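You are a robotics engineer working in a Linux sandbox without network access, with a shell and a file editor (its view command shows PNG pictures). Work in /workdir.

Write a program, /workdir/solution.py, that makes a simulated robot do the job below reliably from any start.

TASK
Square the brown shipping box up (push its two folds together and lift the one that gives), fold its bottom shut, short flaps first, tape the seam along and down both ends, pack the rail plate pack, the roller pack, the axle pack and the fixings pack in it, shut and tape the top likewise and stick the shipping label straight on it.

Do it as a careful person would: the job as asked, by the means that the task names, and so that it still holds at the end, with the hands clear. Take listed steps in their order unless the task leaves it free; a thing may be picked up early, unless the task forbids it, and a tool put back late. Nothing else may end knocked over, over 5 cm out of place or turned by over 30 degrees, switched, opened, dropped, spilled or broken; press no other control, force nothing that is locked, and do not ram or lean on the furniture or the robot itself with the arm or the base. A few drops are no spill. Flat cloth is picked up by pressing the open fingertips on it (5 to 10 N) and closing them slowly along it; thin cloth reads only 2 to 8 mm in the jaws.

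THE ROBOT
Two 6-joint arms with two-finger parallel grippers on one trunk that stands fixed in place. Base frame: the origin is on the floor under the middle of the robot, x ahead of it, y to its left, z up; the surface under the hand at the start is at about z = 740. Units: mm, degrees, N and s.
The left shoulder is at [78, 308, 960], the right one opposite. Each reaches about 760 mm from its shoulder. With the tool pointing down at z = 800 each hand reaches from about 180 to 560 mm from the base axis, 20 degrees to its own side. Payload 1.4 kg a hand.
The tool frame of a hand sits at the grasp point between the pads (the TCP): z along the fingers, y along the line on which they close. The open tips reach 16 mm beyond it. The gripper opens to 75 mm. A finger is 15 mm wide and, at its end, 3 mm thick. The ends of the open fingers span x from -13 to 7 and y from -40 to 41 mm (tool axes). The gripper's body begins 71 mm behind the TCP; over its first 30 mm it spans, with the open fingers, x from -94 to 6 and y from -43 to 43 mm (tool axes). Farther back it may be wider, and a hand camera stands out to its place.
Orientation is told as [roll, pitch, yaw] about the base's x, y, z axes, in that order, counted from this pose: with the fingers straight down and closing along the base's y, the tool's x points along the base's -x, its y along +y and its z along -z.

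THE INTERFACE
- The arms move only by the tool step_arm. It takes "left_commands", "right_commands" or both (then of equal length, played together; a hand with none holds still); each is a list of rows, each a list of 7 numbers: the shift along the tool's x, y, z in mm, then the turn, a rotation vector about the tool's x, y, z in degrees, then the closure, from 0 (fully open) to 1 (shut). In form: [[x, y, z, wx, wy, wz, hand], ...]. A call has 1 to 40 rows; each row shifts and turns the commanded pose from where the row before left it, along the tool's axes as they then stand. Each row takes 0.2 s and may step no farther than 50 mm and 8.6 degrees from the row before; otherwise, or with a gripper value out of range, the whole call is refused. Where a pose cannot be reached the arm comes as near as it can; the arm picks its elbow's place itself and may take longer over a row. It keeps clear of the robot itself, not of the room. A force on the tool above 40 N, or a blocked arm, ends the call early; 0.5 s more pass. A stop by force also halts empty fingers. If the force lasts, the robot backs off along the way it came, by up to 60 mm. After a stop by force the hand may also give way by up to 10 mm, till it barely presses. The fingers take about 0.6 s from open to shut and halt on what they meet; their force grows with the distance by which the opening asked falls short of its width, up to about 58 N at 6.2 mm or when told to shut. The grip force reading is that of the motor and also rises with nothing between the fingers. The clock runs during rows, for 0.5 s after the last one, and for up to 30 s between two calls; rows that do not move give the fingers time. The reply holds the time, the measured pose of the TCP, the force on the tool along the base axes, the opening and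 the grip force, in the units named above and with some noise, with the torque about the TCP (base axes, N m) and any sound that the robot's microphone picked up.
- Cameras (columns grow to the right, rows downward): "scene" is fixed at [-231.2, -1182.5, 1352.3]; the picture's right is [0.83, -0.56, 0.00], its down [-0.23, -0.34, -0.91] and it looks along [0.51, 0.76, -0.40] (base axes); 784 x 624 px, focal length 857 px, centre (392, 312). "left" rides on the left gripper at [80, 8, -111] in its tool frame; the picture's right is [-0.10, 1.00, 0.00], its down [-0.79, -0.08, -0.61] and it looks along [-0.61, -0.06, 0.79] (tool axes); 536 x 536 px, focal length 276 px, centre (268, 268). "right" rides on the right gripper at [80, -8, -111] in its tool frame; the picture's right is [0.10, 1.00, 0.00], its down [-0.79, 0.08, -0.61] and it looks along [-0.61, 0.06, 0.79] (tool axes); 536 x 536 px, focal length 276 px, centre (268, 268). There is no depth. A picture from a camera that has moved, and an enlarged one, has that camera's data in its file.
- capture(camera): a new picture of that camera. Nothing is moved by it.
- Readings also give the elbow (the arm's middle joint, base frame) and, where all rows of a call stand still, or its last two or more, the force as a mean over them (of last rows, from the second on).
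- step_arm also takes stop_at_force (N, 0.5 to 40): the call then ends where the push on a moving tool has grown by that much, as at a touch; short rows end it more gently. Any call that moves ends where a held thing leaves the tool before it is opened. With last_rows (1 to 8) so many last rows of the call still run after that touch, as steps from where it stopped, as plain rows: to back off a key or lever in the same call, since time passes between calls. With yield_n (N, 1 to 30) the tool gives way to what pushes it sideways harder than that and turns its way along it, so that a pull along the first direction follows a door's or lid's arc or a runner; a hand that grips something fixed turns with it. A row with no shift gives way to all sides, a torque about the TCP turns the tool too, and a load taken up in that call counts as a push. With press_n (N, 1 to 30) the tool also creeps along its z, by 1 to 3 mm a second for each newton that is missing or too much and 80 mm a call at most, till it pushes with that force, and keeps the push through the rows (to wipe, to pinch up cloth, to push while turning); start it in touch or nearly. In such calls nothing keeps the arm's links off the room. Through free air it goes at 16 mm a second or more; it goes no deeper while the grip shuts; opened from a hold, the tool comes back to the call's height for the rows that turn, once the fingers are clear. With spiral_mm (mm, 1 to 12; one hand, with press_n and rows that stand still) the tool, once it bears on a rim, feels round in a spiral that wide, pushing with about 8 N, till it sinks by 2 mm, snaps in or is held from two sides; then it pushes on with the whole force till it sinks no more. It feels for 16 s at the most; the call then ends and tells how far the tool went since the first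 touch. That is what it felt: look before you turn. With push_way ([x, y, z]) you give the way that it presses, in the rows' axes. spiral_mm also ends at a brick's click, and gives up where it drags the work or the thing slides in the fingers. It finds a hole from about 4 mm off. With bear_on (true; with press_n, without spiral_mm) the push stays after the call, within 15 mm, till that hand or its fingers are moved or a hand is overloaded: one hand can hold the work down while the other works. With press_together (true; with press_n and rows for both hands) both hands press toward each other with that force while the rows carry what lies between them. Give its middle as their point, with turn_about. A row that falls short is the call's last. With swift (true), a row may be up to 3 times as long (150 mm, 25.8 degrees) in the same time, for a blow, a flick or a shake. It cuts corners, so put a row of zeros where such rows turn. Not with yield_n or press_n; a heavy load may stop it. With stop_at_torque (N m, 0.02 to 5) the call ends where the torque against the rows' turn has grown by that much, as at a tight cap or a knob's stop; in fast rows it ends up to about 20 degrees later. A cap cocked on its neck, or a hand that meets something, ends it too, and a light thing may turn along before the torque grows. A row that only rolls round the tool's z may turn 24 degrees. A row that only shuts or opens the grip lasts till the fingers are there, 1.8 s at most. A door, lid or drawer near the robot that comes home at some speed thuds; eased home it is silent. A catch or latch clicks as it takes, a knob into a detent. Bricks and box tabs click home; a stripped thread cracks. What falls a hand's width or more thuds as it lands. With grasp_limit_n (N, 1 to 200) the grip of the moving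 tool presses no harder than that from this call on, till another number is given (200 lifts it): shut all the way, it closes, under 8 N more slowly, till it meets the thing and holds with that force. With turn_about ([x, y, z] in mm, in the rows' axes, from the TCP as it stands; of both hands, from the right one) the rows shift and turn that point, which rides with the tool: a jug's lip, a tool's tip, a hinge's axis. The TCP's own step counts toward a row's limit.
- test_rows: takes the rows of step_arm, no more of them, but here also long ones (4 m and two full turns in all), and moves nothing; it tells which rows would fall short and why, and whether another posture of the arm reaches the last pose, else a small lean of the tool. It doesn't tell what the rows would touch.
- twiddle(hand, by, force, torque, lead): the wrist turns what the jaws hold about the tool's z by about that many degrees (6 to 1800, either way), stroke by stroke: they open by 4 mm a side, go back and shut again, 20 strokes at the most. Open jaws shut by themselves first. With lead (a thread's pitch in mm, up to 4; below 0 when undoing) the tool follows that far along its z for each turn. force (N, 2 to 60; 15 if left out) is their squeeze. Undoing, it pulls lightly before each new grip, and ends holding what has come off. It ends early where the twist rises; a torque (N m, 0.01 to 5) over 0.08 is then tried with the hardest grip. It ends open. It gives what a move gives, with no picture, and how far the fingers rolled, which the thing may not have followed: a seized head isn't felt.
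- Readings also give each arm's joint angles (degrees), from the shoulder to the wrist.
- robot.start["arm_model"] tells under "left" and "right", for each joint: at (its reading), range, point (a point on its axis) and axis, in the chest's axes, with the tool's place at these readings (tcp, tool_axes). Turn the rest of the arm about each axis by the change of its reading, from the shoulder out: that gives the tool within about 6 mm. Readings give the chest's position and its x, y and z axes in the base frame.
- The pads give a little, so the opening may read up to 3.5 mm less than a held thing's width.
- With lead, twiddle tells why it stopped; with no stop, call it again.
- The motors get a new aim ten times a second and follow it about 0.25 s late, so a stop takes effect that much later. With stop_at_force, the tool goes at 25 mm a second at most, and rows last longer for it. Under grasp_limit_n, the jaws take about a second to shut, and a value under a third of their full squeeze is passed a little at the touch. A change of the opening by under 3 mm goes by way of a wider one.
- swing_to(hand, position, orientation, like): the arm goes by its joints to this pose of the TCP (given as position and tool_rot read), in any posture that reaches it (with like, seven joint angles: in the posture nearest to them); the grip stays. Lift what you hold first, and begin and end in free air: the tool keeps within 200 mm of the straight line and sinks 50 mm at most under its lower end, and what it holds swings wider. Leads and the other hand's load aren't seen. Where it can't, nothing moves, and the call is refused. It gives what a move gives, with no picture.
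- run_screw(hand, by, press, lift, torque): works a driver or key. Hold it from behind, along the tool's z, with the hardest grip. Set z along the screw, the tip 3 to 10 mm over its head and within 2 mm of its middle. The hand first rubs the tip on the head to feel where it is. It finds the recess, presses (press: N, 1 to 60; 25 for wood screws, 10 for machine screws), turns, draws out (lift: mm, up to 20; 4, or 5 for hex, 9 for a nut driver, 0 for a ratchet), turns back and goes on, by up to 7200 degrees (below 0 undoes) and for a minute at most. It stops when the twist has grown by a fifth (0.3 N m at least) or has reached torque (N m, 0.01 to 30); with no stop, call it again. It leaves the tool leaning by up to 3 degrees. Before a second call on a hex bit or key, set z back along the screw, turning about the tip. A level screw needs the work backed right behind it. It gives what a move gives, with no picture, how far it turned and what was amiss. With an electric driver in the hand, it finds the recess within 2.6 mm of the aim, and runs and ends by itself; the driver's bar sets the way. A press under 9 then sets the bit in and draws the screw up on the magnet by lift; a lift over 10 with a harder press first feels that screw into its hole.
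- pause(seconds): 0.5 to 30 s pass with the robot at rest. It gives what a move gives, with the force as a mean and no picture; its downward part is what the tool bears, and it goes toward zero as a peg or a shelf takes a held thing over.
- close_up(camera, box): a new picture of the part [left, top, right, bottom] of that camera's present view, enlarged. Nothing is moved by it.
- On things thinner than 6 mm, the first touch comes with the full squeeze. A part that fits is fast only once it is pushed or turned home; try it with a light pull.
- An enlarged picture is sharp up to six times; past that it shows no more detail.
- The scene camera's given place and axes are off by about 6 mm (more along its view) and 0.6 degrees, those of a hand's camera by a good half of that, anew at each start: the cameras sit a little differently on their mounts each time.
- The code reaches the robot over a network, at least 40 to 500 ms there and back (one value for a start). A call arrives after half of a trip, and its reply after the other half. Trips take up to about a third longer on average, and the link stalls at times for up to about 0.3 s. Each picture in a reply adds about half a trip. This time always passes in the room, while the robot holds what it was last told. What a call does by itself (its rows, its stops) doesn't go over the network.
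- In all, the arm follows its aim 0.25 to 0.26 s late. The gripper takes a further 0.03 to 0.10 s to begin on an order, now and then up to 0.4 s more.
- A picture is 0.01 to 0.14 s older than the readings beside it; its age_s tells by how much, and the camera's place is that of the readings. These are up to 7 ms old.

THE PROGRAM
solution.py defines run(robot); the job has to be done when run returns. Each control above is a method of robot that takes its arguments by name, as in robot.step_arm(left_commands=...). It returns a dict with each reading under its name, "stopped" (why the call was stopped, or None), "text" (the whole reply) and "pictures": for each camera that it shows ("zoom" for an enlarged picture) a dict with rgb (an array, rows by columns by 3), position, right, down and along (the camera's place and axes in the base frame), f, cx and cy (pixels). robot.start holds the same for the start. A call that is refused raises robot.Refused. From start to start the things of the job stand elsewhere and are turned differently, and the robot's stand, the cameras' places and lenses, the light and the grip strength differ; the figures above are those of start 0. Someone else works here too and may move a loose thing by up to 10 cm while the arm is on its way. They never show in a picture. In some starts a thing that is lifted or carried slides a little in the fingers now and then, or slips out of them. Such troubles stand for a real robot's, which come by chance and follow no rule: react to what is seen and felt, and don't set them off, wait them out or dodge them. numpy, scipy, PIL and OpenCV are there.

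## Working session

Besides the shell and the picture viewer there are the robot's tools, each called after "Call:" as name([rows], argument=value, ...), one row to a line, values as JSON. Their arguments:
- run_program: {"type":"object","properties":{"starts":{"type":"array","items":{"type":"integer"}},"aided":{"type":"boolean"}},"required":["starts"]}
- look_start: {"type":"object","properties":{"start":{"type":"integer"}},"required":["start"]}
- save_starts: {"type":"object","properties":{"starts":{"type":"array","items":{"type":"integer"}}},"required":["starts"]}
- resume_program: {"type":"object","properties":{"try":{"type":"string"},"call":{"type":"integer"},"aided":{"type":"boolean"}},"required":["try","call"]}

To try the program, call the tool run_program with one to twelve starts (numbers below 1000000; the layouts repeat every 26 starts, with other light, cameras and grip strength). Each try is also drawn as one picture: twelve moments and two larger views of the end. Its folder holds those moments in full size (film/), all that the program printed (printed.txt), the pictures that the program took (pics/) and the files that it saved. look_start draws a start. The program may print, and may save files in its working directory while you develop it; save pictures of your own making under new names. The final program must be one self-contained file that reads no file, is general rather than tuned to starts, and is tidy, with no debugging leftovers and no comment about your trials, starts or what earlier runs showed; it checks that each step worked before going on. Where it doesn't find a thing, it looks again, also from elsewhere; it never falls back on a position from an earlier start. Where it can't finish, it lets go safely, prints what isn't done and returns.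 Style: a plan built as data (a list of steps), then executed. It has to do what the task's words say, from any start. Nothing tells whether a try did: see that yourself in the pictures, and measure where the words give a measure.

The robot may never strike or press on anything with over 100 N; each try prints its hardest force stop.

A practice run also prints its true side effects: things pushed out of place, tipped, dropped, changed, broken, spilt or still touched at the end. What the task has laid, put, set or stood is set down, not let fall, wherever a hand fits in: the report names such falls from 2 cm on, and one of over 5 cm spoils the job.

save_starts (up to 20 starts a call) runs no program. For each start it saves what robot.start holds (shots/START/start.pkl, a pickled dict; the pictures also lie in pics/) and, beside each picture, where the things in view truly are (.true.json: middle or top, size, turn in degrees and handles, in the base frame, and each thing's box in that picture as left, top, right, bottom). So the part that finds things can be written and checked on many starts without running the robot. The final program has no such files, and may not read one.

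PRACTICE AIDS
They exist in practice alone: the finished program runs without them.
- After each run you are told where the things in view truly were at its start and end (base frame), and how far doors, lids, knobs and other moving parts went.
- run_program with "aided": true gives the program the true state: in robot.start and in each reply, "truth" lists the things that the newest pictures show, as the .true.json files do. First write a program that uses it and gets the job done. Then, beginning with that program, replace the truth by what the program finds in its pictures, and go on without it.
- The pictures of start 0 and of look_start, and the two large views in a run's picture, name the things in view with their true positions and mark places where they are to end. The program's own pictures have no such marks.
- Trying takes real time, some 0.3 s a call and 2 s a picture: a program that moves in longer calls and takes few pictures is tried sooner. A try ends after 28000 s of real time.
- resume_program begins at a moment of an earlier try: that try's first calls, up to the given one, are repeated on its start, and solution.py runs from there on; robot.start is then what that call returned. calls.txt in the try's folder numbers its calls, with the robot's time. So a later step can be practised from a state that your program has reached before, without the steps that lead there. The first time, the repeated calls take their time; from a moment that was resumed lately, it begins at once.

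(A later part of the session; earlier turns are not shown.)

```bash
cd /workdir && cat src/a_geom.py src/b_body.py src/c_rig.py
```

```text
import math

import cv2
import numpy as np
from scipy.optimize import least_squares
from scipy.spatial.transform import Rotation

# ---------------------------------------------------------------- geometry
# Poses are 4 x 4 matrices in the base frame; lengths are mm, angles degrees.

SIDES = ("left", "right")
TABLE = 740.0
EX, EY, EZ = np.eye(3)
TOOL_DOWN = np.diag([-1.0, 1.0, -1.0])


def vec(*values):
    return np.array(values, float)


def norm(v):
    return math.hypot(*v)


def unit(v):
    return np.asarray(v, float) / max(norm(v), 1e-9)


def sin(angle):
    return math.sin(math.radians(angle))


def cos(angle):
    return math.cos(math.radians(angle))


def heading(v):
    return math.degrees(math.atan2(v[1], v[0]))


def wrap(angle, period=360.0):
    return (angle + period / 2) % period - period / 2


def turn(axis, angle):
    return from_rotvec(unit(axis) * angle)


def from_rotvec(w):
    return cv2.Rodrigues(np.radians(np.asarray(w, float)))[0]


def to_rotvec(rot):
    return np.degrees(Rotation.from_matrix(rot).as_rotvec())


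def pose(point=(0, 0, 0), rot=None):
    m = np.eye(4)
    m[:3, 3] = point
    if rot is not None:
        m[:3, :3] = rot
    return m


def small_pose(six):
    return pose(six[:3], from_rotvec(six[3:]))


def flat_pose(x, y, z, yaw):
    return pose((x, y, z), turn(EZ, yaw))


def inverse(m):
    return pose(-m[:3, :3].T @ m[:3, 3], m[:3, :3].T)


def apply(m, points):
    return np.asarray(points, float) @ m[:3, :3].T + m[:3, 3]


def shifted(m, by):
    return pose(m[:3, 3] + by, m[:3, :3])


def blend(a, b, share):
    w = to_rotvec(a[:3, :3].T @ b[:3, :3])
    return pose(a[:3, 3] + share * (b[:3, 3] - a[:3, 3]), a[:3, :3] @ from_rotvec(share * w))


def gap(a, b):
    """Distance and angle between two poses."""
    return norm(a[:3, 3] - b[:3, 3]), norm(to_rotvec(a[:3, :3].T @ b[:3, :3]))


def tool_axes(along, closing):
    """Tool orientation with the fingers along one direction, closing as nearly as can be along another."""
    z = unit(along)
    y = unit(np.asarray(closing, float) - np.dot(closing, z) * z)
    return np.column_stack([np.cross(y, z), y, z])


def pointing(lean_x, lean_y, roll):
    """Tool pointing down and toward +x and +y by two angles; at roll 0 it closes along x with its camera toward -y."""
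    along = unit((math.tan(math.radians(lean_x)), math.tan(math.radians(lean_y)), -1))
    return turn(along, -roll) @ tool_axes(along, -EX)


def level(v):
    return vec(v[0], v[1], 0)


def ramp(value, at, gives):
    return float(np.interp(value, at, gives))


# ---------------------------------------------------------------- the arms
# Joints: base, shoulder, elbow, wrist pitch, wrist yaw, roll; both arms are counted in the same sense.

ARM_BASE = {"left": vec(60, 300, 960), "right": vec(60, -300, 960)}
SHOULDER_OUT, UPPER_ARM, FOREARM, FOREARM_RISE, WRIST_LINK = 20.0, 264.0, 245.0, 60.0, 74.0
WRIST_IN_TOOL = vec(-44.0, 0.0, -166.3)
TIP = vec(-1, 0, 16)
JOINT_LOW = vec(-148, -88, 2, -88, -88, -118)
JOINT_HIGH = vec(148, 118, 175, 88, 88, 118)
JOINT_ZERO = vec(0, 0, 90, 0, 0, 0)
ARM_CHAIN = [(vec(0, 0, 0), EZ), (vec(SHOULDER_OUT, 0, 0), EY), (vec(0, 0, UPPER_ARM), EY),
             (vec(FOREARM, 0, FOREARM_RISE), EY), (vec(WRIST_LINK, 0, 0), EZ), (vec(0, 0, 0), EX)]
TOOL_ON_WRIST = pose((166.3, 0, -44.0), np.array([[0, 0, 1.0], [0, 1, 0], [-1, 0, 0]]))
GIVE = np.degrees(1 / vec(80, 80, 80, 10, 10, 10))  # degrees per N m by which a joint trails its command
MOST_LEAD = 88.0  # an arm that trails its command by much more counts as blocked
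FLEX = vec(0, 0.03, 0.17, 0.15, 1.0, 1.5)  # degrees per N m by which a link bends, unseen by the readings

# An arm is a set of balls: x, y, z in the tool frame, and radius.
FINGER_BALLS = np.array([(3, 1, 13, 3), (-6, 1, 13, 3), (2, 2, -5, 5), (-22, 2, -5, 5), (0, 6, -25, 8),
                         (-42, 5, -25, 8), (-3, 13, -46, 11), (-48, 13, -46, 11), (-86, 4, -46, 9)], float)
HAND_BALLS = np.array([(-44, 0, -90, 35), (-44, 0, -128, 33), (-44, 0, -166, 37), (-20, 35, -66, 16),
                       (-20, -35, -66, 16), (-68, 35, -66, 16), (-68, -35, -66, 16), (88, 0, -120, 19),
                       (55, 0, -110, 9), (20, 0, -100, 9)], float)
FINGER_COUNT = 2 * len(FINGER_BALLS)
HAND_COUNT = FINGER_COUNT + len(HAND_BALLS)
ARM_COUNT = HAND_COUNT + 12


def solve_joints(tool):
    """Joint angles for a tool pose, given from the arm's base, and how far the arm is from full stretch."""
    wrist = apply(tool, WRIST_IN_TOOL)
    base = heading(wrist)
    plane = turn(EZ, base)
    along = plane.T @ tool[:3, 2]
    yaw = math.degrees(math.asin(min(1.0, max(-1.0, along[1]))))
    dip = wrap(heading((along[0], -along[2])) - 45) + 45
    out = math.hypot(wrist[0], wrist[1]) - SHOULDER_OUT - WRIST_LINK * cos(dip)
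    up = wrist[2] + WRIST_LINK * sin(dip)
    span, fore = math.hypot(out, up), math.hypot(FOREARM, FOREARM_RISE)
    used = min(max(span, 20.0), UPPER_ARM + fore - 0.01)
    inner = math.degrees(math.acos((UPPER_ARM ** 2 + used ** 2 - fore ** 2) / (2 * UPPER_ARM * used)))
    shoulder = heading((up, out)) - inner
    fore_dip = heading((FOREARM, FOREARM_RISE)) - heading(vec(out, up) - UPPER_ARM * vec(sin(shoulder), cos(shoulder)))
    roll_frame = (plane @ turn(EY, dip) @ turn(EZ, yaw)).T @ tool[:3, 1]
    joints = vec(base, shoulder, 90 + fore_dip - shoulder, dip - fore_dip, yaw, heading(roll_frame[1:]))
    return joints, UPPER_ARM + fore - span


def chain(base, joints):
    """Tool pose, and a point and the direction of each joint's axis."""
    m, points, axes = base, [], []
    for (offset, axis), angle in zip(ARM_CHAIN, joints - JOINT_ZERO):
        m = m @ pose(offset, from_rotvec(axis * angle))
        points.append(m[:3, 3])
        axes.append(m[:3, :3] @ axis)
    return m @ TOOL_ON_WRIST, np.array(points), np.array(axes)


def torques(points, axes, at, force):
    """Torque (N m) about each joint of a force that acts at a point."""
    return np.sum(np.cross(at - points, force) * axes, axis=1) / 1000


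def sag(joints):
    """How far the links bend under their own weight."""
    tool, points, axes = chain(np.eye(4), joints)
    masses = [(6, 7, apply(tool, (-38, 0, -95))), (4, 4, points[4]), (3, 6.5, points[3]), (2, 11.5, points[2])]
    total = np.zeros(6)
    for count, weight, at in masses:
        arm = at - points[:count]
        total[:count] += weight * (arm[:, 0] * axes[:count, 1] - arm[:, 1] * axes[:count, 0]) / 1000
    return FLEX * total


class Load:
    """What a hand holds: its weight, and its centre and balls in the tool frame."""

    def __init__(self, weight=0.0, centre=(0, 0, 0), balls=()):
        self.weight, self.centre, self.balls = weight, vec(*centre), np.array(balls, float).reshape(-1, 4)


class Arm:
    """One arm. Its errors are: six joint offsets, the shift and tilt of its base, and those of its camera."""

    def __init__(self, side):
        self.side, self.outward = side, -1.0 if side == "left" else 1.0
        self.opening, self.load = 75.0, Load()
        self.set_errors(np.zeros(18))

    def set_errors(self, errors):
        self.errors = errors
        self.base = pose(ARM_BASE[self.side]) @ small_pose(errors[6:12])

    def joints(self, tool):
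        return solve_joints(inverse(self.base) @ tool)[0]

    def tool(self, joints):
        return chain(self.base, joints)[0]

    def true_pose(self, read):
        joints = solve_joints(shifted(read, -ARM_BASE[self.side]))[0] + self.errors[:6]
        return self.tool(joints + sag(joints))

    def read_pose(self, true):
        joints = self.joints(true)
        return chain(pose(ARM_BASE[self.side]), joints - sag(joints) - self.errors[:6])[0]

    def strain(self, tool, force, at):
        """The joint angles at a pose, and their torques when a point of the tool exerts a force."""
        joints = self.joints(tool)
        _, points, axes = chain(self.base, joints)
        return joints, torques(points, axes, apply(tool, at), np.asarray(force, float))

    def pressing(self, tool, force, at=TIP):
        """The pose to ask for so that the soft arm, standing at the tool pose, exerts a force with one of its points."""
        joints, torque = self.strain(tool, force, at)
        lead = GIVE * torque
        return self.tool(joints + lead / max(1.0, gap(tool, self.tool(joints + lead))[0] / MOST_LEAD))

    def against_load(self, tool, give):
        """The pose that results where each joint yields to lifting the load by so many degrees per N m."""
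        if not self.load.weight:
            return tool
        joints, torque = self.strain(tool, self.load.weight * EZ, self.load.centre)
        return self.tool(joints + give * torque)

    def shape(self, tool, opening=None):
        """The balls of the arm (fingers, hand, links, load), and the room left to its limits and to itself."""
        joints, slack = solve_joints(inverse(self.base) @ tool)
        _, points, axes = chain(self.base, joints)
        shoulder, elbow, pitch, wrist = points[1:5]
        finger = FINGER_BALLS + (0, (self.opening if opening is None else opening) / 2, 0, 0)
        hand = np.vstack([np.stack([finger, finger * (1, -1, 1, 1)], axis=1).reshape(-1, 4), HAND_BALLS])
        bend = elbow + turn(axes[1], joints[1] + joints[2] - 90) @ EZ * FOREARM_RISE
        links = [(*(wrist + 55 * axes[4]), 34), (*(wrist + 82 * axes[4]), 35), (*pitch, 42)]
        links += [(*(pitch + share * (bend - pitch)), 34) for share in (0.25, 0.5, 0.75, 1.0)]
        links += [(*(elbow + share * (shoulder - elbow)), radius)
                  for share, radius in ((0, 50), (0.3, 38), (0.55, 38), (0.8, 40), (1, 50))]
        balls = np.vstack([moved_balls(tool, hand), links, moved_balls(tool, self.load.balls)])
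        carried = np.delete(balls, np.s_[HAND_COUNT:ARM_COUNT], axis=0)
        read = joints - self.errors[:6]
        spare = min(np.min(read - JOINT_LOW), np.min(JOINT_HIGH - read), slack / 2, between(carried, np.array(links[-4:])) - 10)
        return balls, float(spare)


# ---------------------------------------------------------------- room
# Everything that is not an arm is a block: a pose and three half sizes.

def moved_balls(frame, balls):
    return np.column_stack([apply(frame, balls[:, :3]), balls[:, 3]])


def between(some, others):
    """Room between two sets of balls."""
    return float(np.min(np.linalg.norm(some[:, None, :3] - others[:, :3], axis=2) - some[:, 3:] - others[:, 3]))


def block(frame, low, high):
    low, high = vec(*low), vec(*high)
    return frame @ pose((low + high) / 2), (high - low) / 2


def clearances(balls, blocks):
    """Room between each ball and the nearest block; below zero inside one."""
    if not blocks:
        return np.full(len(balls), 999.0)
    frames, halves = np.array([b[0] for b in blocks]), np.array([b[1] for b in blocks])
    beyond = np.abs((balls[None, :, :3] - frames[:, None, :3, 3]) @ frames[:, :3, :3]) - halves[:, None]
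    return (np.linalg.norm(np.maximum(beyond, 0), axis=2) + np.minimum(beyond.max(axis=2), 0)).min(axis=0) - balls[:, 3]


TABLE_BLOCK = block(np.eye(4), (-300, -1500, 0), (1500, 1500, TABLE))
STAND_BLOCKS = [block(np.eye(4), (-400, -450, 0), (115, 450, 860)), block(np.eye(4), (-100, -70, 0), (70, 70, 1700))]


# ---------------------------------------------------------------- moving

class Trouble(Exception):
    """A step did not go as it should."""


def tip_at(point, axes, at=TIP):
    """The tool pose that has these axes and puts one of the tool's points at a place."""
    return pose(np.asarray(point, float) - axes @ at, axes)


def posture_room(arm, cases, opening, enough=-1e9):
    """The least room over cases of a tool pose, blocks and maybe the other arm's balls; the fingertips may touch."""
    least = 99.0
    for tool, blocks, *others in cases:
        balls, spare = arm.shape(tool, opening)
        room = clearances(balls, blocks)
        least = min(least, 2 * spare, room[FINGER_COUNT:ARM_COUNT].min(), 2 * room[8:FINGER_COUNT].min() + 18, 4 * room[4:8].min() + 40,
                    *(between(balls, other) - 10 for other in others))
        if least < enough:
            break
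    return least


def best_posture(arm, cases, spans, opening=0.0, tries=100):
    """Seeks the numbers whose cases leave an arm ample room; spans holds the least, the usual and the most of each."""
    chance, (low, usual, high) = np.random.default_rng(0), np.array(spans, float).T

    def merit(numbers, enough=-1e9):
        oddness = 4 * norm((numbers - usual) / (high - low))
        return min(30, posture_room(arm, cases(*numbers), opening, enough + oddness)) - oddness

    found = []
    for numbers in [usual] + sorted(chance.uniform(low, high, (tries, len(low))), key=lambda seed: -merit(seed, -40))[:2]:
        best = merit(numbers)
        for spread in np.linspace(0.16, 0.01, tries):
            trial = np.clip(numbers + (high - low) * chance.normal(0, spread, len(low)) * (chance.random(len(low)) < 0.6), low, high)
            gained = merit(trial, best)
            if gained > best:
                numbers, best = trial, gained
        found.append((numbers, best))
    return max(found, key=lambda pair: pair[1])


def choose(arm, cases, spans, opening=0.0, tries=100):
    numbers, room = best_posture(arm, cases, spans, opening, tries)
    if room < -8:
        raise Trouble("the %s arm has no room for this" % arm.side)
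    return numbers


class Rig:
    """Moves the arms. Poses given to it and by it are true ones; it turns them into what the motors read."""

    def __init__(self, robot):
        self.robot, self.reply = robot, robot.pause(seconds=0.5)
        self.left, self.right = self.arms = Arm("left"), Arm("right")
        self.command, self.aim, self.squeeze = {}, {}, {}
        for arm in self.arms:
            arm.opening = self.width(arm)
            self.squeeze[arm] = self.reply[arm.side + "_finger_force"] > 8
            self.take_over(arm)

    def other(self, arm):
        return self.right if arm is self.left else self.left

    def read(self, arm):
        roll, pitch, yaw = self.reply[arm.side + "_tool_rot"]
        return pose(self.reply[arm.side + "_position"], turn(EZ, yaw) @ turn(EY, pitch) @ turn(EX, roll) @ TOOL_DOWN)

    def at(self, arm):
        return arm.against_load(arm.true_pose(self.read(arm)), -FLEX)

    def tip(self, arm):
        return apply(self.at(arm), TIP)

    def force(self, arm):
        return vec(*self.reply[arm.side + "_wrist_force"])

    def width(self, arm):
        return self.reply[arm.side + "_width"]

    def take_over(self, arm):
        self.command[arm], self.aim[arm] = self.read(arm), self.at(arm)

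    def wait(self, seconds):
        self.reply = self.robot.pause(seconds=seconds)

    def rows(self, arm, poses):
        """Rows that lead an arm through poses, and the last command."""
        before, rows = self.command[arm], []
        closure = 1.0 if self.squeeze[arm] else min(1.0, max(0.0, 1 - arm.opening / 75))
        for tool in poses:
            step = inverse(before) @ arm.read_pose(arm.against_load(tool, GIVE + FLEX))
            six = np.append(step[:3, 3], to_rotvec(step[:3, :3]))
            six /= max(1.0, norm(six[:3]) / 49.5, norm(six[3:]) / 8.5)
            rows.append([float(value) for value in six] + [closure])
            before = before @ small_pose(six)
        return rows, before

    def in_steps(self, paths, speed, spin):
        """The paths of the arms, cut into equally many rows."""
        paths = {arm: [self.aim[arm]] + (path if isinstance(path, list) else [path]) for arm, path in paths.items()}
        length = max(len(path) for path in paths.values())
        paths = {arm: path + path[-1:] * (length - len(path)) for arm, path in paths.items()}
        fine = {arm: [] for arm in paths}
        for i in range(1, length):
            gaps = np.max([gap(path[i - 1], path[i]) for path in paths.values()], axis=0)
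            count = max(1, math.ceil(max(gaps / (0.2 * speed, 0.2 * spin))))
            for arm, path in paths.items():
                fine[arm] += [blend(path[i - 1], path[i], (k + 1) / count) for k in range(count)]
        return fine

    def move(self, paths, speed=100.0, spin=30.0, rest=0, **options):
        """Leads arms along straight lines through poses; paths maps each arm to a pose or a list of them."""
        fine = {arm: path + path[-1:] * rest for arm, path in self.in_steps(paths, speed, spin).items()}
        for first in range(0, max(len(path) for path in fine.values()), 40):
            commands = {}
            for arm, path in fine.items():
                commands[arm.side + "_commands"], self.command[arm] = self.rows(arm, path[first:first + 40])
                self.aim[arm] = path[first:first + 40][-1]
            self.reply = self.robot.step_arm(**commands, **options)
            if self.reply["stopped"] or "out of reach" in self.reply["text"]:
                for arm in fine:
                    self.take_over(arm)
                raise Trouble(self.reply["stopped"] or "a pose was out of reach")

    def jaws(self, arm, opening, rest=2):
        arm.opening, self.squeeze[arm] = opening, False
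        self.move({arm: self.aim[arm]}, rest=rest)

    def grip(self, arm, force):
        """Shuts the jaws on something and tells their width."""
        self.squeeze[arm] = True
        self.move({arm: self.aim[arm]}, rest=4, grasp_limit_n=force)
        arm.opening = self.width(arm)
        return arm.opening

    def settle(self, arm, goal):
        """Makes up for what a free hand trails by; returns that correction, to be put before later poses."""
        trim = goal @ inverse(self.at(arm)) @ self.aim[arm] @ inverse(goal)
        if gap(trim @ goal, goal)[0] > 25:
            raise Trouble("a hand is held back by something")
        self.move({arm: trim @ goal}, speed=40, rest=1)
        return trim

    def room(self, arm, tool, blocks, others=None):
        """The least room that an arm has at a pose."""
        balls, spare = arm.shape(tool)
        room = min(4 * spare, clearances(balls, blocks).min())
        return room if others is None else min(room, between(balls, others) - 15)

    def route(self, arm, goal, blocks, margin=18.0):
        """Poses on a free way to a goal, or None."""
        others = self.other(arm).shape(self.at(self.other(arm)))[0]
        ends = [self.aim[arm], goal]
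        rooms = [self.room(arm, end, blocks, others) for end in ends]
        if rooms[1] < 0:
            return None

        def roomy(tool):
            room = self.room(arm, tool, blocks, others)
            return room >= margin or any(room >= there - 3 + 0.15 * np.dot(gap(tool, end), (1, 2)) for end, there in zip(ends, rooms))

        def spread(a, b):
            return [a + (b - a) * share for share in np.linspace(0, 1, int(np.max(np.abs(b - a) * (3, 3, 3, 2, 2, 1)) / 7) + 2)[1:]]

        def free(a, b):
            points = spread(a, b)
            return all(roomy(arm.tool(joints)) for joints in points[::-4] + points)

        trees = [[[arm.joints(end)]] for end in ends]
        chance = np.random.default_rng(0)
        for attempt in range(-1, 240):
            side = attempt % 2
            way = trees[side][0]
            if attempt >= 0:
                way = trees[side][0 if attempt < 8 else chance.integers(len(trees[side]))]
                tool = arm.tool(way[-1])
                if attempt < 8:
                    step = arm.joints(shifted(tool, (60 * EZ, 130 * EZ, -70 * tool[:3, 2], 200 * EZ - 60 * EX)[attempt // 2]))
                else:
                    step = way[-1] + chance.uniform(0, 0.6) * (trees[1 - side][0][0] - way[-1]) + chance.normal(0, 18, 6) - (0, 10, 0, 0, 0, 0)
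                if not free(way[-1], step):
                    continue
                way = way + [step]
                trees[side].append(way)
            for rest in sorted(trees[1 - side], key=lambda other: norm(other[-1] - way[-1]))[:3]:
                if free(way[-1], rest[-1]):
                    whole = rest + way[::-1] if side else way + rest[::-1]
                    return [arm.tool(joints) for a, b in zip(whole, whole[1:]) for joints in spread(a, b)]
        return None

    def travel(self, arm, goal, blocks, opening=None, speed=220.0):
        """Takes one arm through free air to a pose."""
        if opening is not None:
            arm.opening, self.squeeze[arm] = opening, False
        way = self.route(arm, goal, blocks) or self.route(arm, goal, blocks, margin=6.0)
        if way is None:
            raise Trouble("there is no free way for the %s arm" % arm.side)
        self.move({arm: way}, speed=speed, spin=40, rest=1)
```

```bash
cd /workdir && cat src/d_things.py src/e_sight.py src/f_eyes.py
```

```text
# ---------------------------------------------------------------- the things

CARD, FLAP = 3.5, 85.0
HALF_LENGTH, HALF_WIDTH, HALF_DEPTH = 120.0, 85.0, 50.7  # from the box's middle to its creases
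END_WALL = HALF_LENGTH + CARD
# A flap: the way its wall faces, that wall's distance from the middle, half the flap's width, and how much lower it is creased.
FLAPS = {"left": (180, HALF_LENGTH, 82, CARD), "right": (0, HALF_LENGTH, 82, CARD),
         "far": (90, HALF_WIDTH, 117, 0), "near": (-90, HALF_WIDTH, 117, 0)}
FLAT_ENDS = (-HALF_LENGTH - 2, HALF_LENGTH + 2 * HALF_WIDTH)
PACKS = {"rail plate": vec(155, 43, 28), "roller": vec(82, 44, 30), "axle": vec(74, 40, 22), "fixings": vec(70, 46, 34)}
LABEL, LABEL_HEIGHT = vec(76, 114), 75.0
GUN_HEIGHT = 29.0
GUN_BALLS = np.array([(0, 0, 15, 13), (0, 0, -15, 13), (-35, 15, 0, 28), (-80, 60, 0, 32), (-104, 85, 0, 32),
                      (-128, 60, 0, 32), (-104, 35, 0, 32), (-230, 36, 0, 18), (-275, 36, 0, 18)], float)


class Box:
    """The opened box. Its frame lies on the table under its middle, x along it to the right and y away from the robot.

    The upper flaps are those on top or, while it lies on a wall, those toward the robot; 0 is open and 90 shut.
    """

    def __init__(self, frame, lying=True, upper=None, lower=None, skew=0.0):
        self.frame, self.lying, self.skew = frame, lying, skew
        self.upper, self.lower = dict(upper or dict.fromkeys(FLAPS, 0.0)), dict(lower or dict.fromkeys(FLAPS, 0.0))

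    def moved(self, frame, tumbled=False):
        """The box at another place; tumbled, it has rolled away from the robot by a quarter turn."""
        if tumbled and not self.lying:
            return Box(frame, True, self.lower, self.upper, -self.skew)
        return Box(frame, self.lying and not tumbled, self.upper, self.lower, self.skew)

    @property
    def height(self):
        return HALF_WIDTH + CARD if self.lying else HALF_DEPTH + (1.5 if self.lower["near"] > 45 else FLAP)

    @property
    def top(self):
        return self.height + HALF_DEPTH + CARD

    @property
    def middle(self):
        return self.frame @ pose(self.height * EZ, turn(EX, 90 * self.lying))

    def flap(self, name, angle, lower=False):
        """The frame of a flap: on its crease, with x out of its outer face and z toward its edge."""
        facing, distance, _, drop = FLAPS[name]
        wall = self.middle @ pose(rot=turn(EX, 180 * lower)) @ pose((HALF_DEPTH - drop) * EZ, turn(EZ, facing))
        return wall @ pose(distance * EX, turn(EY, -angle))

    def blocks(self, **angles):
        blocks = []
        for name, (_, _, half, drop) in FLAPS.items():
            blocks.append(block(self.flap(name, 0), (0, -half - 6, drop - 2 * HALF_DEPTH), (CARD, half + 6, drop)))
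            for frame in (self.flap(name, angles.get(name, self.upper[name])), self.flap(name, self.lower[name], lower=True)):
                blocks.append(block(frame, (0, -half, 0), (CARD, half, FLAP)))
        return blocks


class Scene:
    """Where the things were last seen or put.

    The flat box's frame lies under the middle of its long wall on the left; a pack's is its middle, with x along it; the
    gun's is its roller, with x toward the nose and y toward the blade; the feeder's lies under its label, with y along that.
    """

    def __init__(self):
        self.edge = self.flat = self.box = self.gun = self.gun_home = self.feeder = None
        self.packs, self.packed = {}, {}

    def blocks(self, *without):
        """What stands in the arms' way."""
        blocks = STAND_BLOCKS + [TABLE_BLOCK]
        if self.feeder is not None:
            blocks.append(block(self.feeder, (-60, -34, 0), (60, 86, LABEL_HEIGHT + 1)))
            blocks.append(block(pose((self.feeder[0, 3] + 90, 0, TABLE), turn(EY, 15)), (0, -900, 0), (200, 900, 300)))
            if "label" not in without:
                blocks.append(block(self.feeder, (*-LABEL / 2, LABEL_HEIGHT - 2), (*LABEL / 2, LABEL_HEIGHT + 2)))
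        if self.gun is not None and "gun" not in without:
            blocks.append(block(self.gun, (-160, -12, -GUN_HEIGHT), (12, 114, GUN_HEIGHT)))
            blocks.append(block(self.gun, (-290, 26, -16), (-160, 46, 16)))
        if self.box is not None and "box" not in without:
            blocks += self.box.blocks()
        return blocks + [(frame, PACKS[name] / 2) for name, frame in self.packs.items() if name not in without]


# ---------------------------------------------------------------- pictures

# A colour: its hue and how far that may stray, its least and most saturation, and the mix of red, green and blue that brings it out.
COLOURS = {"card": (34, 9, 0.25, 0.68, (1, 0, -1)), "rail plate": (222, 14, 0.33, 1, (-1, 0, 1)), "roller": (22, 6, 0.45, 1, (1, 0, -1)),
           "axle": (134, 22, 0.24, 1, (-1.4, 2, -0.6)), "fixings": (47, 7, 0.45, 1, (0.5, 0.5, -1)), "gun": (2, 11, 0.4, 1, (1, -1, 0)),
           "white": (0, 999, -1, 0.22, (0, 0, 0.6))}
CUBE = np.array([(x, y, z) for x in (-1, 1) for y in (-1, 1) for z in (-1, 1)], float)
MAP_STEP = 4.0
MAP_X, MAP_Y = np.meshgrid(np.arange(120, 936, MAP_STEP), np.arange(-840, 600, MAP_STEP))


def corners(blocks):
    return [apply(frame, CUBE * half) for frame, half in blocks]


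def camera_axes(right, down, along):
    u, _, v = np.linalg.svd(np.column_stack([right, down, along]))
    return u @ v


class Picture:
    """A picture with true colours, its camera's pose, and the balls of the arms as they stood."""

    def __init__(self, data, cast, camera, balls):
        self.rgb, self.camera, self.balls = data["rgb"].astype(np.float32) / cast, camera, balls
        self.focal, self.centre, self.size = data["f"], vec(data["cx"], data["cy"]) - 0.5, vec(*data["rgb"].shape[1::-1])
        self.hsv, self.masks = cv2.cvtColor(cv2.GaussianBlur(self.rgb, (0, 0), 0.8), cv2.COLOR_RGB2HSV), {}

    def project(self, points):
        local = apply(inverse(self.camera), points)
        return local[..., :2] / np.maximum(local[..., 2:], 1) * self.focal + self.centre, local[..., 2]

    def sees(self, points, blocks=()):
        """Which points lie in the picture and are hidden neither by the robot nor by blocks."""
        pixels, depth = self.project(points)
        seen = (depth > 20) & np.all((pixels > 3) & (pixels < self.size - 4), axis=1)
        eye = self.camera[:3, 3]
        rays, balls = points - eye, self.balls[np.linalg.norm(self.balls[:, :3] - eye, axis=1) > 65]
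        centres, lengths = balls[:, :3] - eye, np.sum(rays ** 2, axis=1)[:, None]
        dots = rays @ centres.T
        shares = np.clip(dots / lengths, 0, 1)
        seen &= np.all(np.sum(centres ** 2, axis=1) - 2 * shares * dots + shares ** 2 * lengths > (balls[:, 3] + 7) ** 2, axis=1)
        for frame, half in [*blocks, *STAND_BLOCKS]:
            start, way = apply(inverse(frame), eye), rays @ frame[:3, :3] + 1e-9
            near, far = np.sort([(-half - start) / way, (half - start) / way], axis=0)
            seen &= np.maximum(near.max(axis=1), 0) > np.minimum(far.min(axis=1), 1)
        return seen

    def mask(self, colour):
        if colour not in self.masks:
            hue, stray, least, most, _ = COLOURS[colour]
            hues, saturation, value = cv2.split(self.hsv)
            fits = (np.abs(wrap(hues - hue)) < stray) & (saturation > least) & (saturation <= most)
            self.masks[colour] = (fits & (value > (70 if colour == "white" else 22))).astype(np.float32)
        return self.masks[colour]

    def filled(self, colour):
        """The patches of a colour with whatever they enclose."""
        mask = self.mask(colour).astype(np.uint8)
        for patch in cv2.findContours(mask, cv2.RETR_EXTERNAL, cv2.CHAIN_APPROX_SIMPLE)[0]:
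            cv2.fillConvexPoly(mask, cv2.convexHull(patch), 1)
        return mask.astype(np.float32)


def sample(image, pixels):
    grid = np.clip(pixels, -9, 9999).astype(np.float32).reshape(len(pixels), -1, 2)
    return cv2.remap(image, grid, None, cv2.INTER_LINEAR, borderMode=cv2.BORDER_REPLICATE).reshape(pixels.shape[:-1] + image.shape[2:])


def top_view(pictures, layer, height, blocks=()):
    """The mean of what the pictures show on a level above the table, as a map; not a number where none shows anything."""
    points = np.dstack([MAP_X, MAP_Y, np.full(MAP_X.shape, TABLE + height)])
    sparse, total, count = points[1::3, 1::3], 0.0, 0.0
    for picture in pictures:
        seen = np.kron(picture.sees(sparse.reshape(-1, 3), blocks).reshape(sparse.shape[:2]), np.ones((3, 3)))
        rays = points - picture.camera[:3, 3]
        weight = seen * np.maximum(-rays[..., 2], 0) ** 2 / np.sum(rays ** 2, axis=2)
        total, count = total + weight * sample(layer(picture), picture.project(points)[0]), count + weight
    return total / np.where(count > 0.01, count, np.nan)


def match(view, inside, outside, yaws, allowed=True):
    """The frame on the table where a map is highest within some rectangles and lowest in others round them, and that contrast."""
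    half = int(np.max(np.abs(outside)) * 1.42 / MAP_STEP) + 1
    x, y = np.meshgrid(*[np.arange(-half, half + 1) * MAP_STEP] * 2)
    layers, best = np.dstack([np.nan_to_num(view), np.isfinite(view)]).astype(np.float32), (-1.0, np.eye(4))
    for yaw in yaws:
        u, v = x * cos(yaw) + y * sin(yaw), y * cos(yaw) - x * sin(yaw)
        within, around = (np.any([(u > a) & (v > b) & (u < c) & (v < d) for a, b, c, d in areas], axis=0) for areas in (inside, outside))
        sums = [cv2.filter2D(layers, -1, np.float32(area / area.sum()), borderType=cv2.BORDER_CONSTANT) for area in (within, around & ~within)]
        high, low = (part[..., 0] / np.maximum(part[..., 1], 0.01) for part in sums)
        contrast = (high - low) * allowed * (np.minimum(sums[0][..., 1], sums[1][..., 1]) > 0.5)
        at = np.unravel_index(np.argmax(contrast), contrast.shape)
        if contrast[at] > best[0]:
            best = contrast[at], flat_pose(MAP_X[at], MAP_Y[at], TABLE, yaw)
    return best[::-1]


class Outline:
    """Points along the outline of some convex solids in a picture, and the edges of a colour found near them."""

    def __init__(self, picture, colour, solids, reach, blocks, lone):
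        self.picture = picture
        pixels, depth = picture.project(np.vstack(solids))
        cover, marks, first = np.zeros(picture.rgb.shape[:2], np.uint8), [], 0
        for solid in solids if depth.min() > 20 else []:
            ring = first + cv2.convexHull(np.float32(pixels[first:first + len(solid)]), returnPoints=False).ravel()
            cv2.fillConvexPoly(cover, np.int32(np.round(pixels[ring])), 1)
            for a, b in zip(ring, np.roll(ring, -1)):
                count = round(norm(solid[a - first] - solid[b - first]) / 8)
                marks += [(a, b, (k + 0.5) / count) for k in range(count)]
            first += len(solid)
        marks = np.reshape(marks, (-1, 3))
        self.ends, self.shares = marks[:, :2].astype(int), marks[:, 2:]
        self.normals = (pixels[self.ends[:, 1]] - pixels[self.ends[:, 0]])[:, ::-1] * (1, -1)
        self.normals /= np.linalg.norm(self.normals, axis=1)[:, None] + 1e-9
        points = self.points(solids)
        self.edges, depth = picture.project(points)
        self.scale, self.expected = depth / picture.focal, 0
        if len(marks):
            self.keep(picture.sees(points, blocks) & (sample(cover, self.edges + 2.5 * self.normals) == 0))
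            self.expected = len(self.edges)
        if self.expected:
            self.seek(colour, reach, lone)

    def points(self, solids):
        ends = np.vstack(solids)[self.ends]
        return ends[:, 0] + self.shares * (ends[:, 1] - ends[:, 0])

    def keep(self, which):
        self.ends, self.shares, self.normals, self.edges, self.scale = (
            values[which] for values in (self.ends, self.shares, self.normals, self.edges, self.scale))

    def seek(self, colour, reach, lone):
        """Moves each point across the outline to where the colour falls off; lone tells that it does not go on beyond."""
        reaches = np.maximum(reach / self.scale, 2.5)[:, None]
        steps = np.arange(-int(min(reaches.max(), 120)) - 4, int(min(reaches.max(), 120)) + 4.1, 0.5)
        lines, aside = self.edges[:, None] + steps[:, None] * self.normals[:, None], (self.normals[:, ::-1] * (1, -1))[:, None]
        rgb, mask = (np.mean([sample(image, lines + k * aside) for k in (-2, -1, 0, 1, 2)], axis=0)
                     for image in (self.picture.rgb, self.picture.mask(colour)))
        key = rgb @ COLOURS[colour][4]
        fall = sum(np.roll(key, k, axis=1) - np.roll(key, -k, axis=1) for k in (1, 2)) / 2
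        merit = fall * np.roll(mask, 5, axis=1) * (1 - 0.75 * lone * np.roll(mask, -6, axis=1)) * np.clip(2 - 2 * (steps / reaches) ** 2, 0, 1)
        best = np.argmax(merit, axis=1)[:, None]
        peak = np.take_along_axis(fall, best, axis=1)
        weights = np.maximum(fall - 0.5 * peak, 0) * (np.abs(steps - steps[best]) < 2.1) + 1e-9
        self.edges = self.edges + self.normals * (weights @ steps / weights.sum(axis=1))[:, None]
        self.keep((peak[:, 0] > 6) & (merit.max(axis=1) > 2.5))

    def misfit(self, solids):
        return np.sum((self.picture.project(self.points(solids))[0] - self.edges) * self.normals, axis=1) * self.scale


def fit(pictures, colour, shape, guess, spread, reaches, blocks=(), lone=True):
    """Adjusts the numbers that make a shape till its outline lies on the edges of its colour.

    Gives the numbers, the share of the outline that is borne out, and how unsure each number is."""
    guess, spread = np.array(guess, float), np.array(spread, float)
    change = np.zeros(len(guess))

    def misfits(change):
        solids = shape(guess + change * spread)
        return np.concatenate([[]] + [outline.misfit(solids) for outline in outlines])

    for reach in reaches:
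        outlines = [Outline(picture, colour, shape(guess + change * spread), reach, blocks, lone) for picture in pictures]
        grain = np.maximum(np.concatenate([[]] + [outline.scale for outline in outlines]), 1)
        off, step = misfits(change), np.zeros(len(guess))
        slopes = np.column_stack([(misfits(change + 0.01 * axis) - off) * 100 for axis in np.eye(len(guess))])
        for _ in range(8):
            weights = 1 / (1 + ((off + slopes @ step) / np.maximum(reach / 4, grain)) ** 2) / (4 * grain ** 2 + reach ** 2 / 4)
            firmness = (slopes.T * weights) @ slopes + np.eye(len(guess))
            step = -np.linalg.solve(firmness, (slopes.T * weights) @ off + change)
        change += step
    borne = np.sum(np.abs(misfits(change)) < 1.5 + grain) / max(12, sum(outline.expected for outline in outlines))
    return guess + change * spread, borne, spread * np.sqrt(np.diag(np.linalg.inv(firmness)))


# ---------------------------------------------------------------- the cameras

# Joint angles from which each hand surveys the table; they differ enough to show up the errors of all its joints.
RESTING = {"left": (-3, 0, 75, 84, 0, 0), "right": (-25, 0, 75, 84, 0, 0)}
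SURVEY = {"left": [(-52, 47, 55, 58, -10, -72), (-32, 25, 136, -57, -67, -65), (-49, -20, 148, -15, 14, 22),
                   (-26, 28, 129, -53, -37, 83), (-65, 25, 109, 19, 28, 95), (-30, 42, 52, 76, -39, 103)],
          "right": [(-28, 41, 74, 80, 28, -53), (-69, -7, 147, -1, 65, -95), (-33, 26, 113, 53, 58, 98),
                    (43, -16, 97, 79, -29, 102), (56, -6, 147, 9, -51, 89), (51, 30, 97, 71, -46, -94)]}
ARM_ERRORS = (0.7, 0.7, 0.7, 3, 3, 3, 15, 6, 6, 0.6, 0.7, 0.01, 2.5, 2.5, 5, 0.35, 0.35, 0.25)  # their usual sizes
CAMERA_ERRORS = (6, 6, 12, 0.6, 0.6, 0.6)


def colour_cast(rgb):
    smooth = cv2.GaussianBlur(rgb.astype(np.float32), (0, 0), 1)
    grey = smooth.mean(axis=2)
    pale = (smooth.min(axis=2) > 0.68 * smooth.max(axis=2)) & (grey > 70) & (smooth.max(axis=2) < 250)
    return np.median(smooth[pale] / grey[pale][:, None], axis=0)


class Eyes:
    """Takes pictures and knows from where."""

    def __init__(self, rig):
        self.rig, self.first = rig, rig.robot.start["pictures"]
        self.casts = {name: colour_cast(data["rgb"]) for name, data in self.first.items()}
        given = self.first["scene"]
        self.given = self.fixed = pose(given["position"], camera_axes(given["right"], given["down"], given["along"]))

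    @staticmethod
    def mount(arm):
        side = arm.outward
        axes = camera_axes((0.098 * side, 0.995, 0), (-0.787, 0.077 * side, -0.612), (-0.609, 0.06 * side, 0.791))
        return pose((80.3, -8.1 * side, -110.5), axes) @ small_pose(arm.errors[12:])

    def picture(self, data, arm):
        balls = np.vstack([each.shape(self.rig.at(each))[0][:ARM_COUNT] for each in self.rig.arms])
        return Picture(data, self.casts[arm.side if arm else "scene"], self.rig.at(arm) @ self.mount(arm) if arm else self.fixed, balls)

    def shoot(self, arm=None, window=None):
        """A picture by an arm's camera or the fixed one, or of a window in its view."""
        robot, name = self.rig.robot, arm.side if arm else "scene"
        reply = robot.capture(camera=name) if window is None else robot.close_up(camera=name, box=[int(edge) for edge in window])
        return self.picture(next(iter(reply["pictures"].values())), arm)

    def look(self, points, margin=40.0, cameras=None):
        """Enlarged pictures by all the cameras that have some points in view."""
        pictures = []
        for arm in cameras or (None, *self.rig.arms):
            view = self.picture(self.first[arm.side if arm else "scene"], arm)
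            pixels, depth = view.project(points)
            if view.sees(points).mean() > 0.2 and depth.min() > 25:
                low, high = np.maximum(pixels.min(axis=0), 0), np.minimum(pixels.max(axis=0), view.size)
                half = view.size / 2 * max(0.25, *((high - low + 2 * margin * view.focal / depth.mean()) / view.size))
                middle = np.clip((low + high) / 2, half, view.size - half)
                pictures.append(self.shoot(arm, (*(middle - half), *(middle + half)) if half[0] < 0.4 * view.size[0] else None))
        return pictures


def flat_shape(numbers):
    """The panels of the flat box's upper layer."""
    frame, out = flat_pose(*numbers[:2], TABLE, numbers[2]), HALF_DEPTH + FLAP
    panels = [(-120.7, 50, -48, 48), (50, 290, -48, 48), (-117, 47, -out, out), (53, 286.3, -out, out)]
    return [apply(frame, [(u, v, ramp(u, (-120, 50), (7, 13.5))) for u in panel[:2] for v in panel[2:]]) for panel in panels]


def place_of(frame):
    return vec(*frame[:2, 3], heading(frame[:3, 0]))


def spot_flat(pictures):
    view = top_view(pictures, lambda picture: picture.mask("card"), 11)
    return match(view, [(-120, -135, 290, 135)], [(-160, -175, 330, 175)], range(-150, -29, 4))[0]


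def calibrate(eyes, views):
    """Finds the errors of the arms and cameras, and the flat box, from views of it: each an arm, its reading and a picture."""
    pictures, arms = [picture for _, _, picture in views], eyes.rig.arms

    def shape(numbers):
        for arm, errors in zip(arms, (numbers[3:21], numbers[21:39])):
            arm.set_errors(errors)
        eyes.fixed = eyes.given @ small_pose(numbers[39:])
        for arm, read, picture in views:
            picture.camera = arm.true_pose(read) @ eyes.mount(arm) if arm else eyes.fixed
        return flat_shape(numbers)

    guess, spread = np.append(place_of(spot_flat(pictures)), np.zeros(42)), (30, 30, 6, *ARM_ERRORS, *ARM_ERRORS, *CAMERA_ERRORS)
    numbers, borne, _ = fit(pictures, "card", shape, guess, spread, (70, 50, 35, 24, 14, 8, 5, 3, 3), lone=False)
    return flat_pose(*numbers[:2], TABLE, numbers[2]), borne
```

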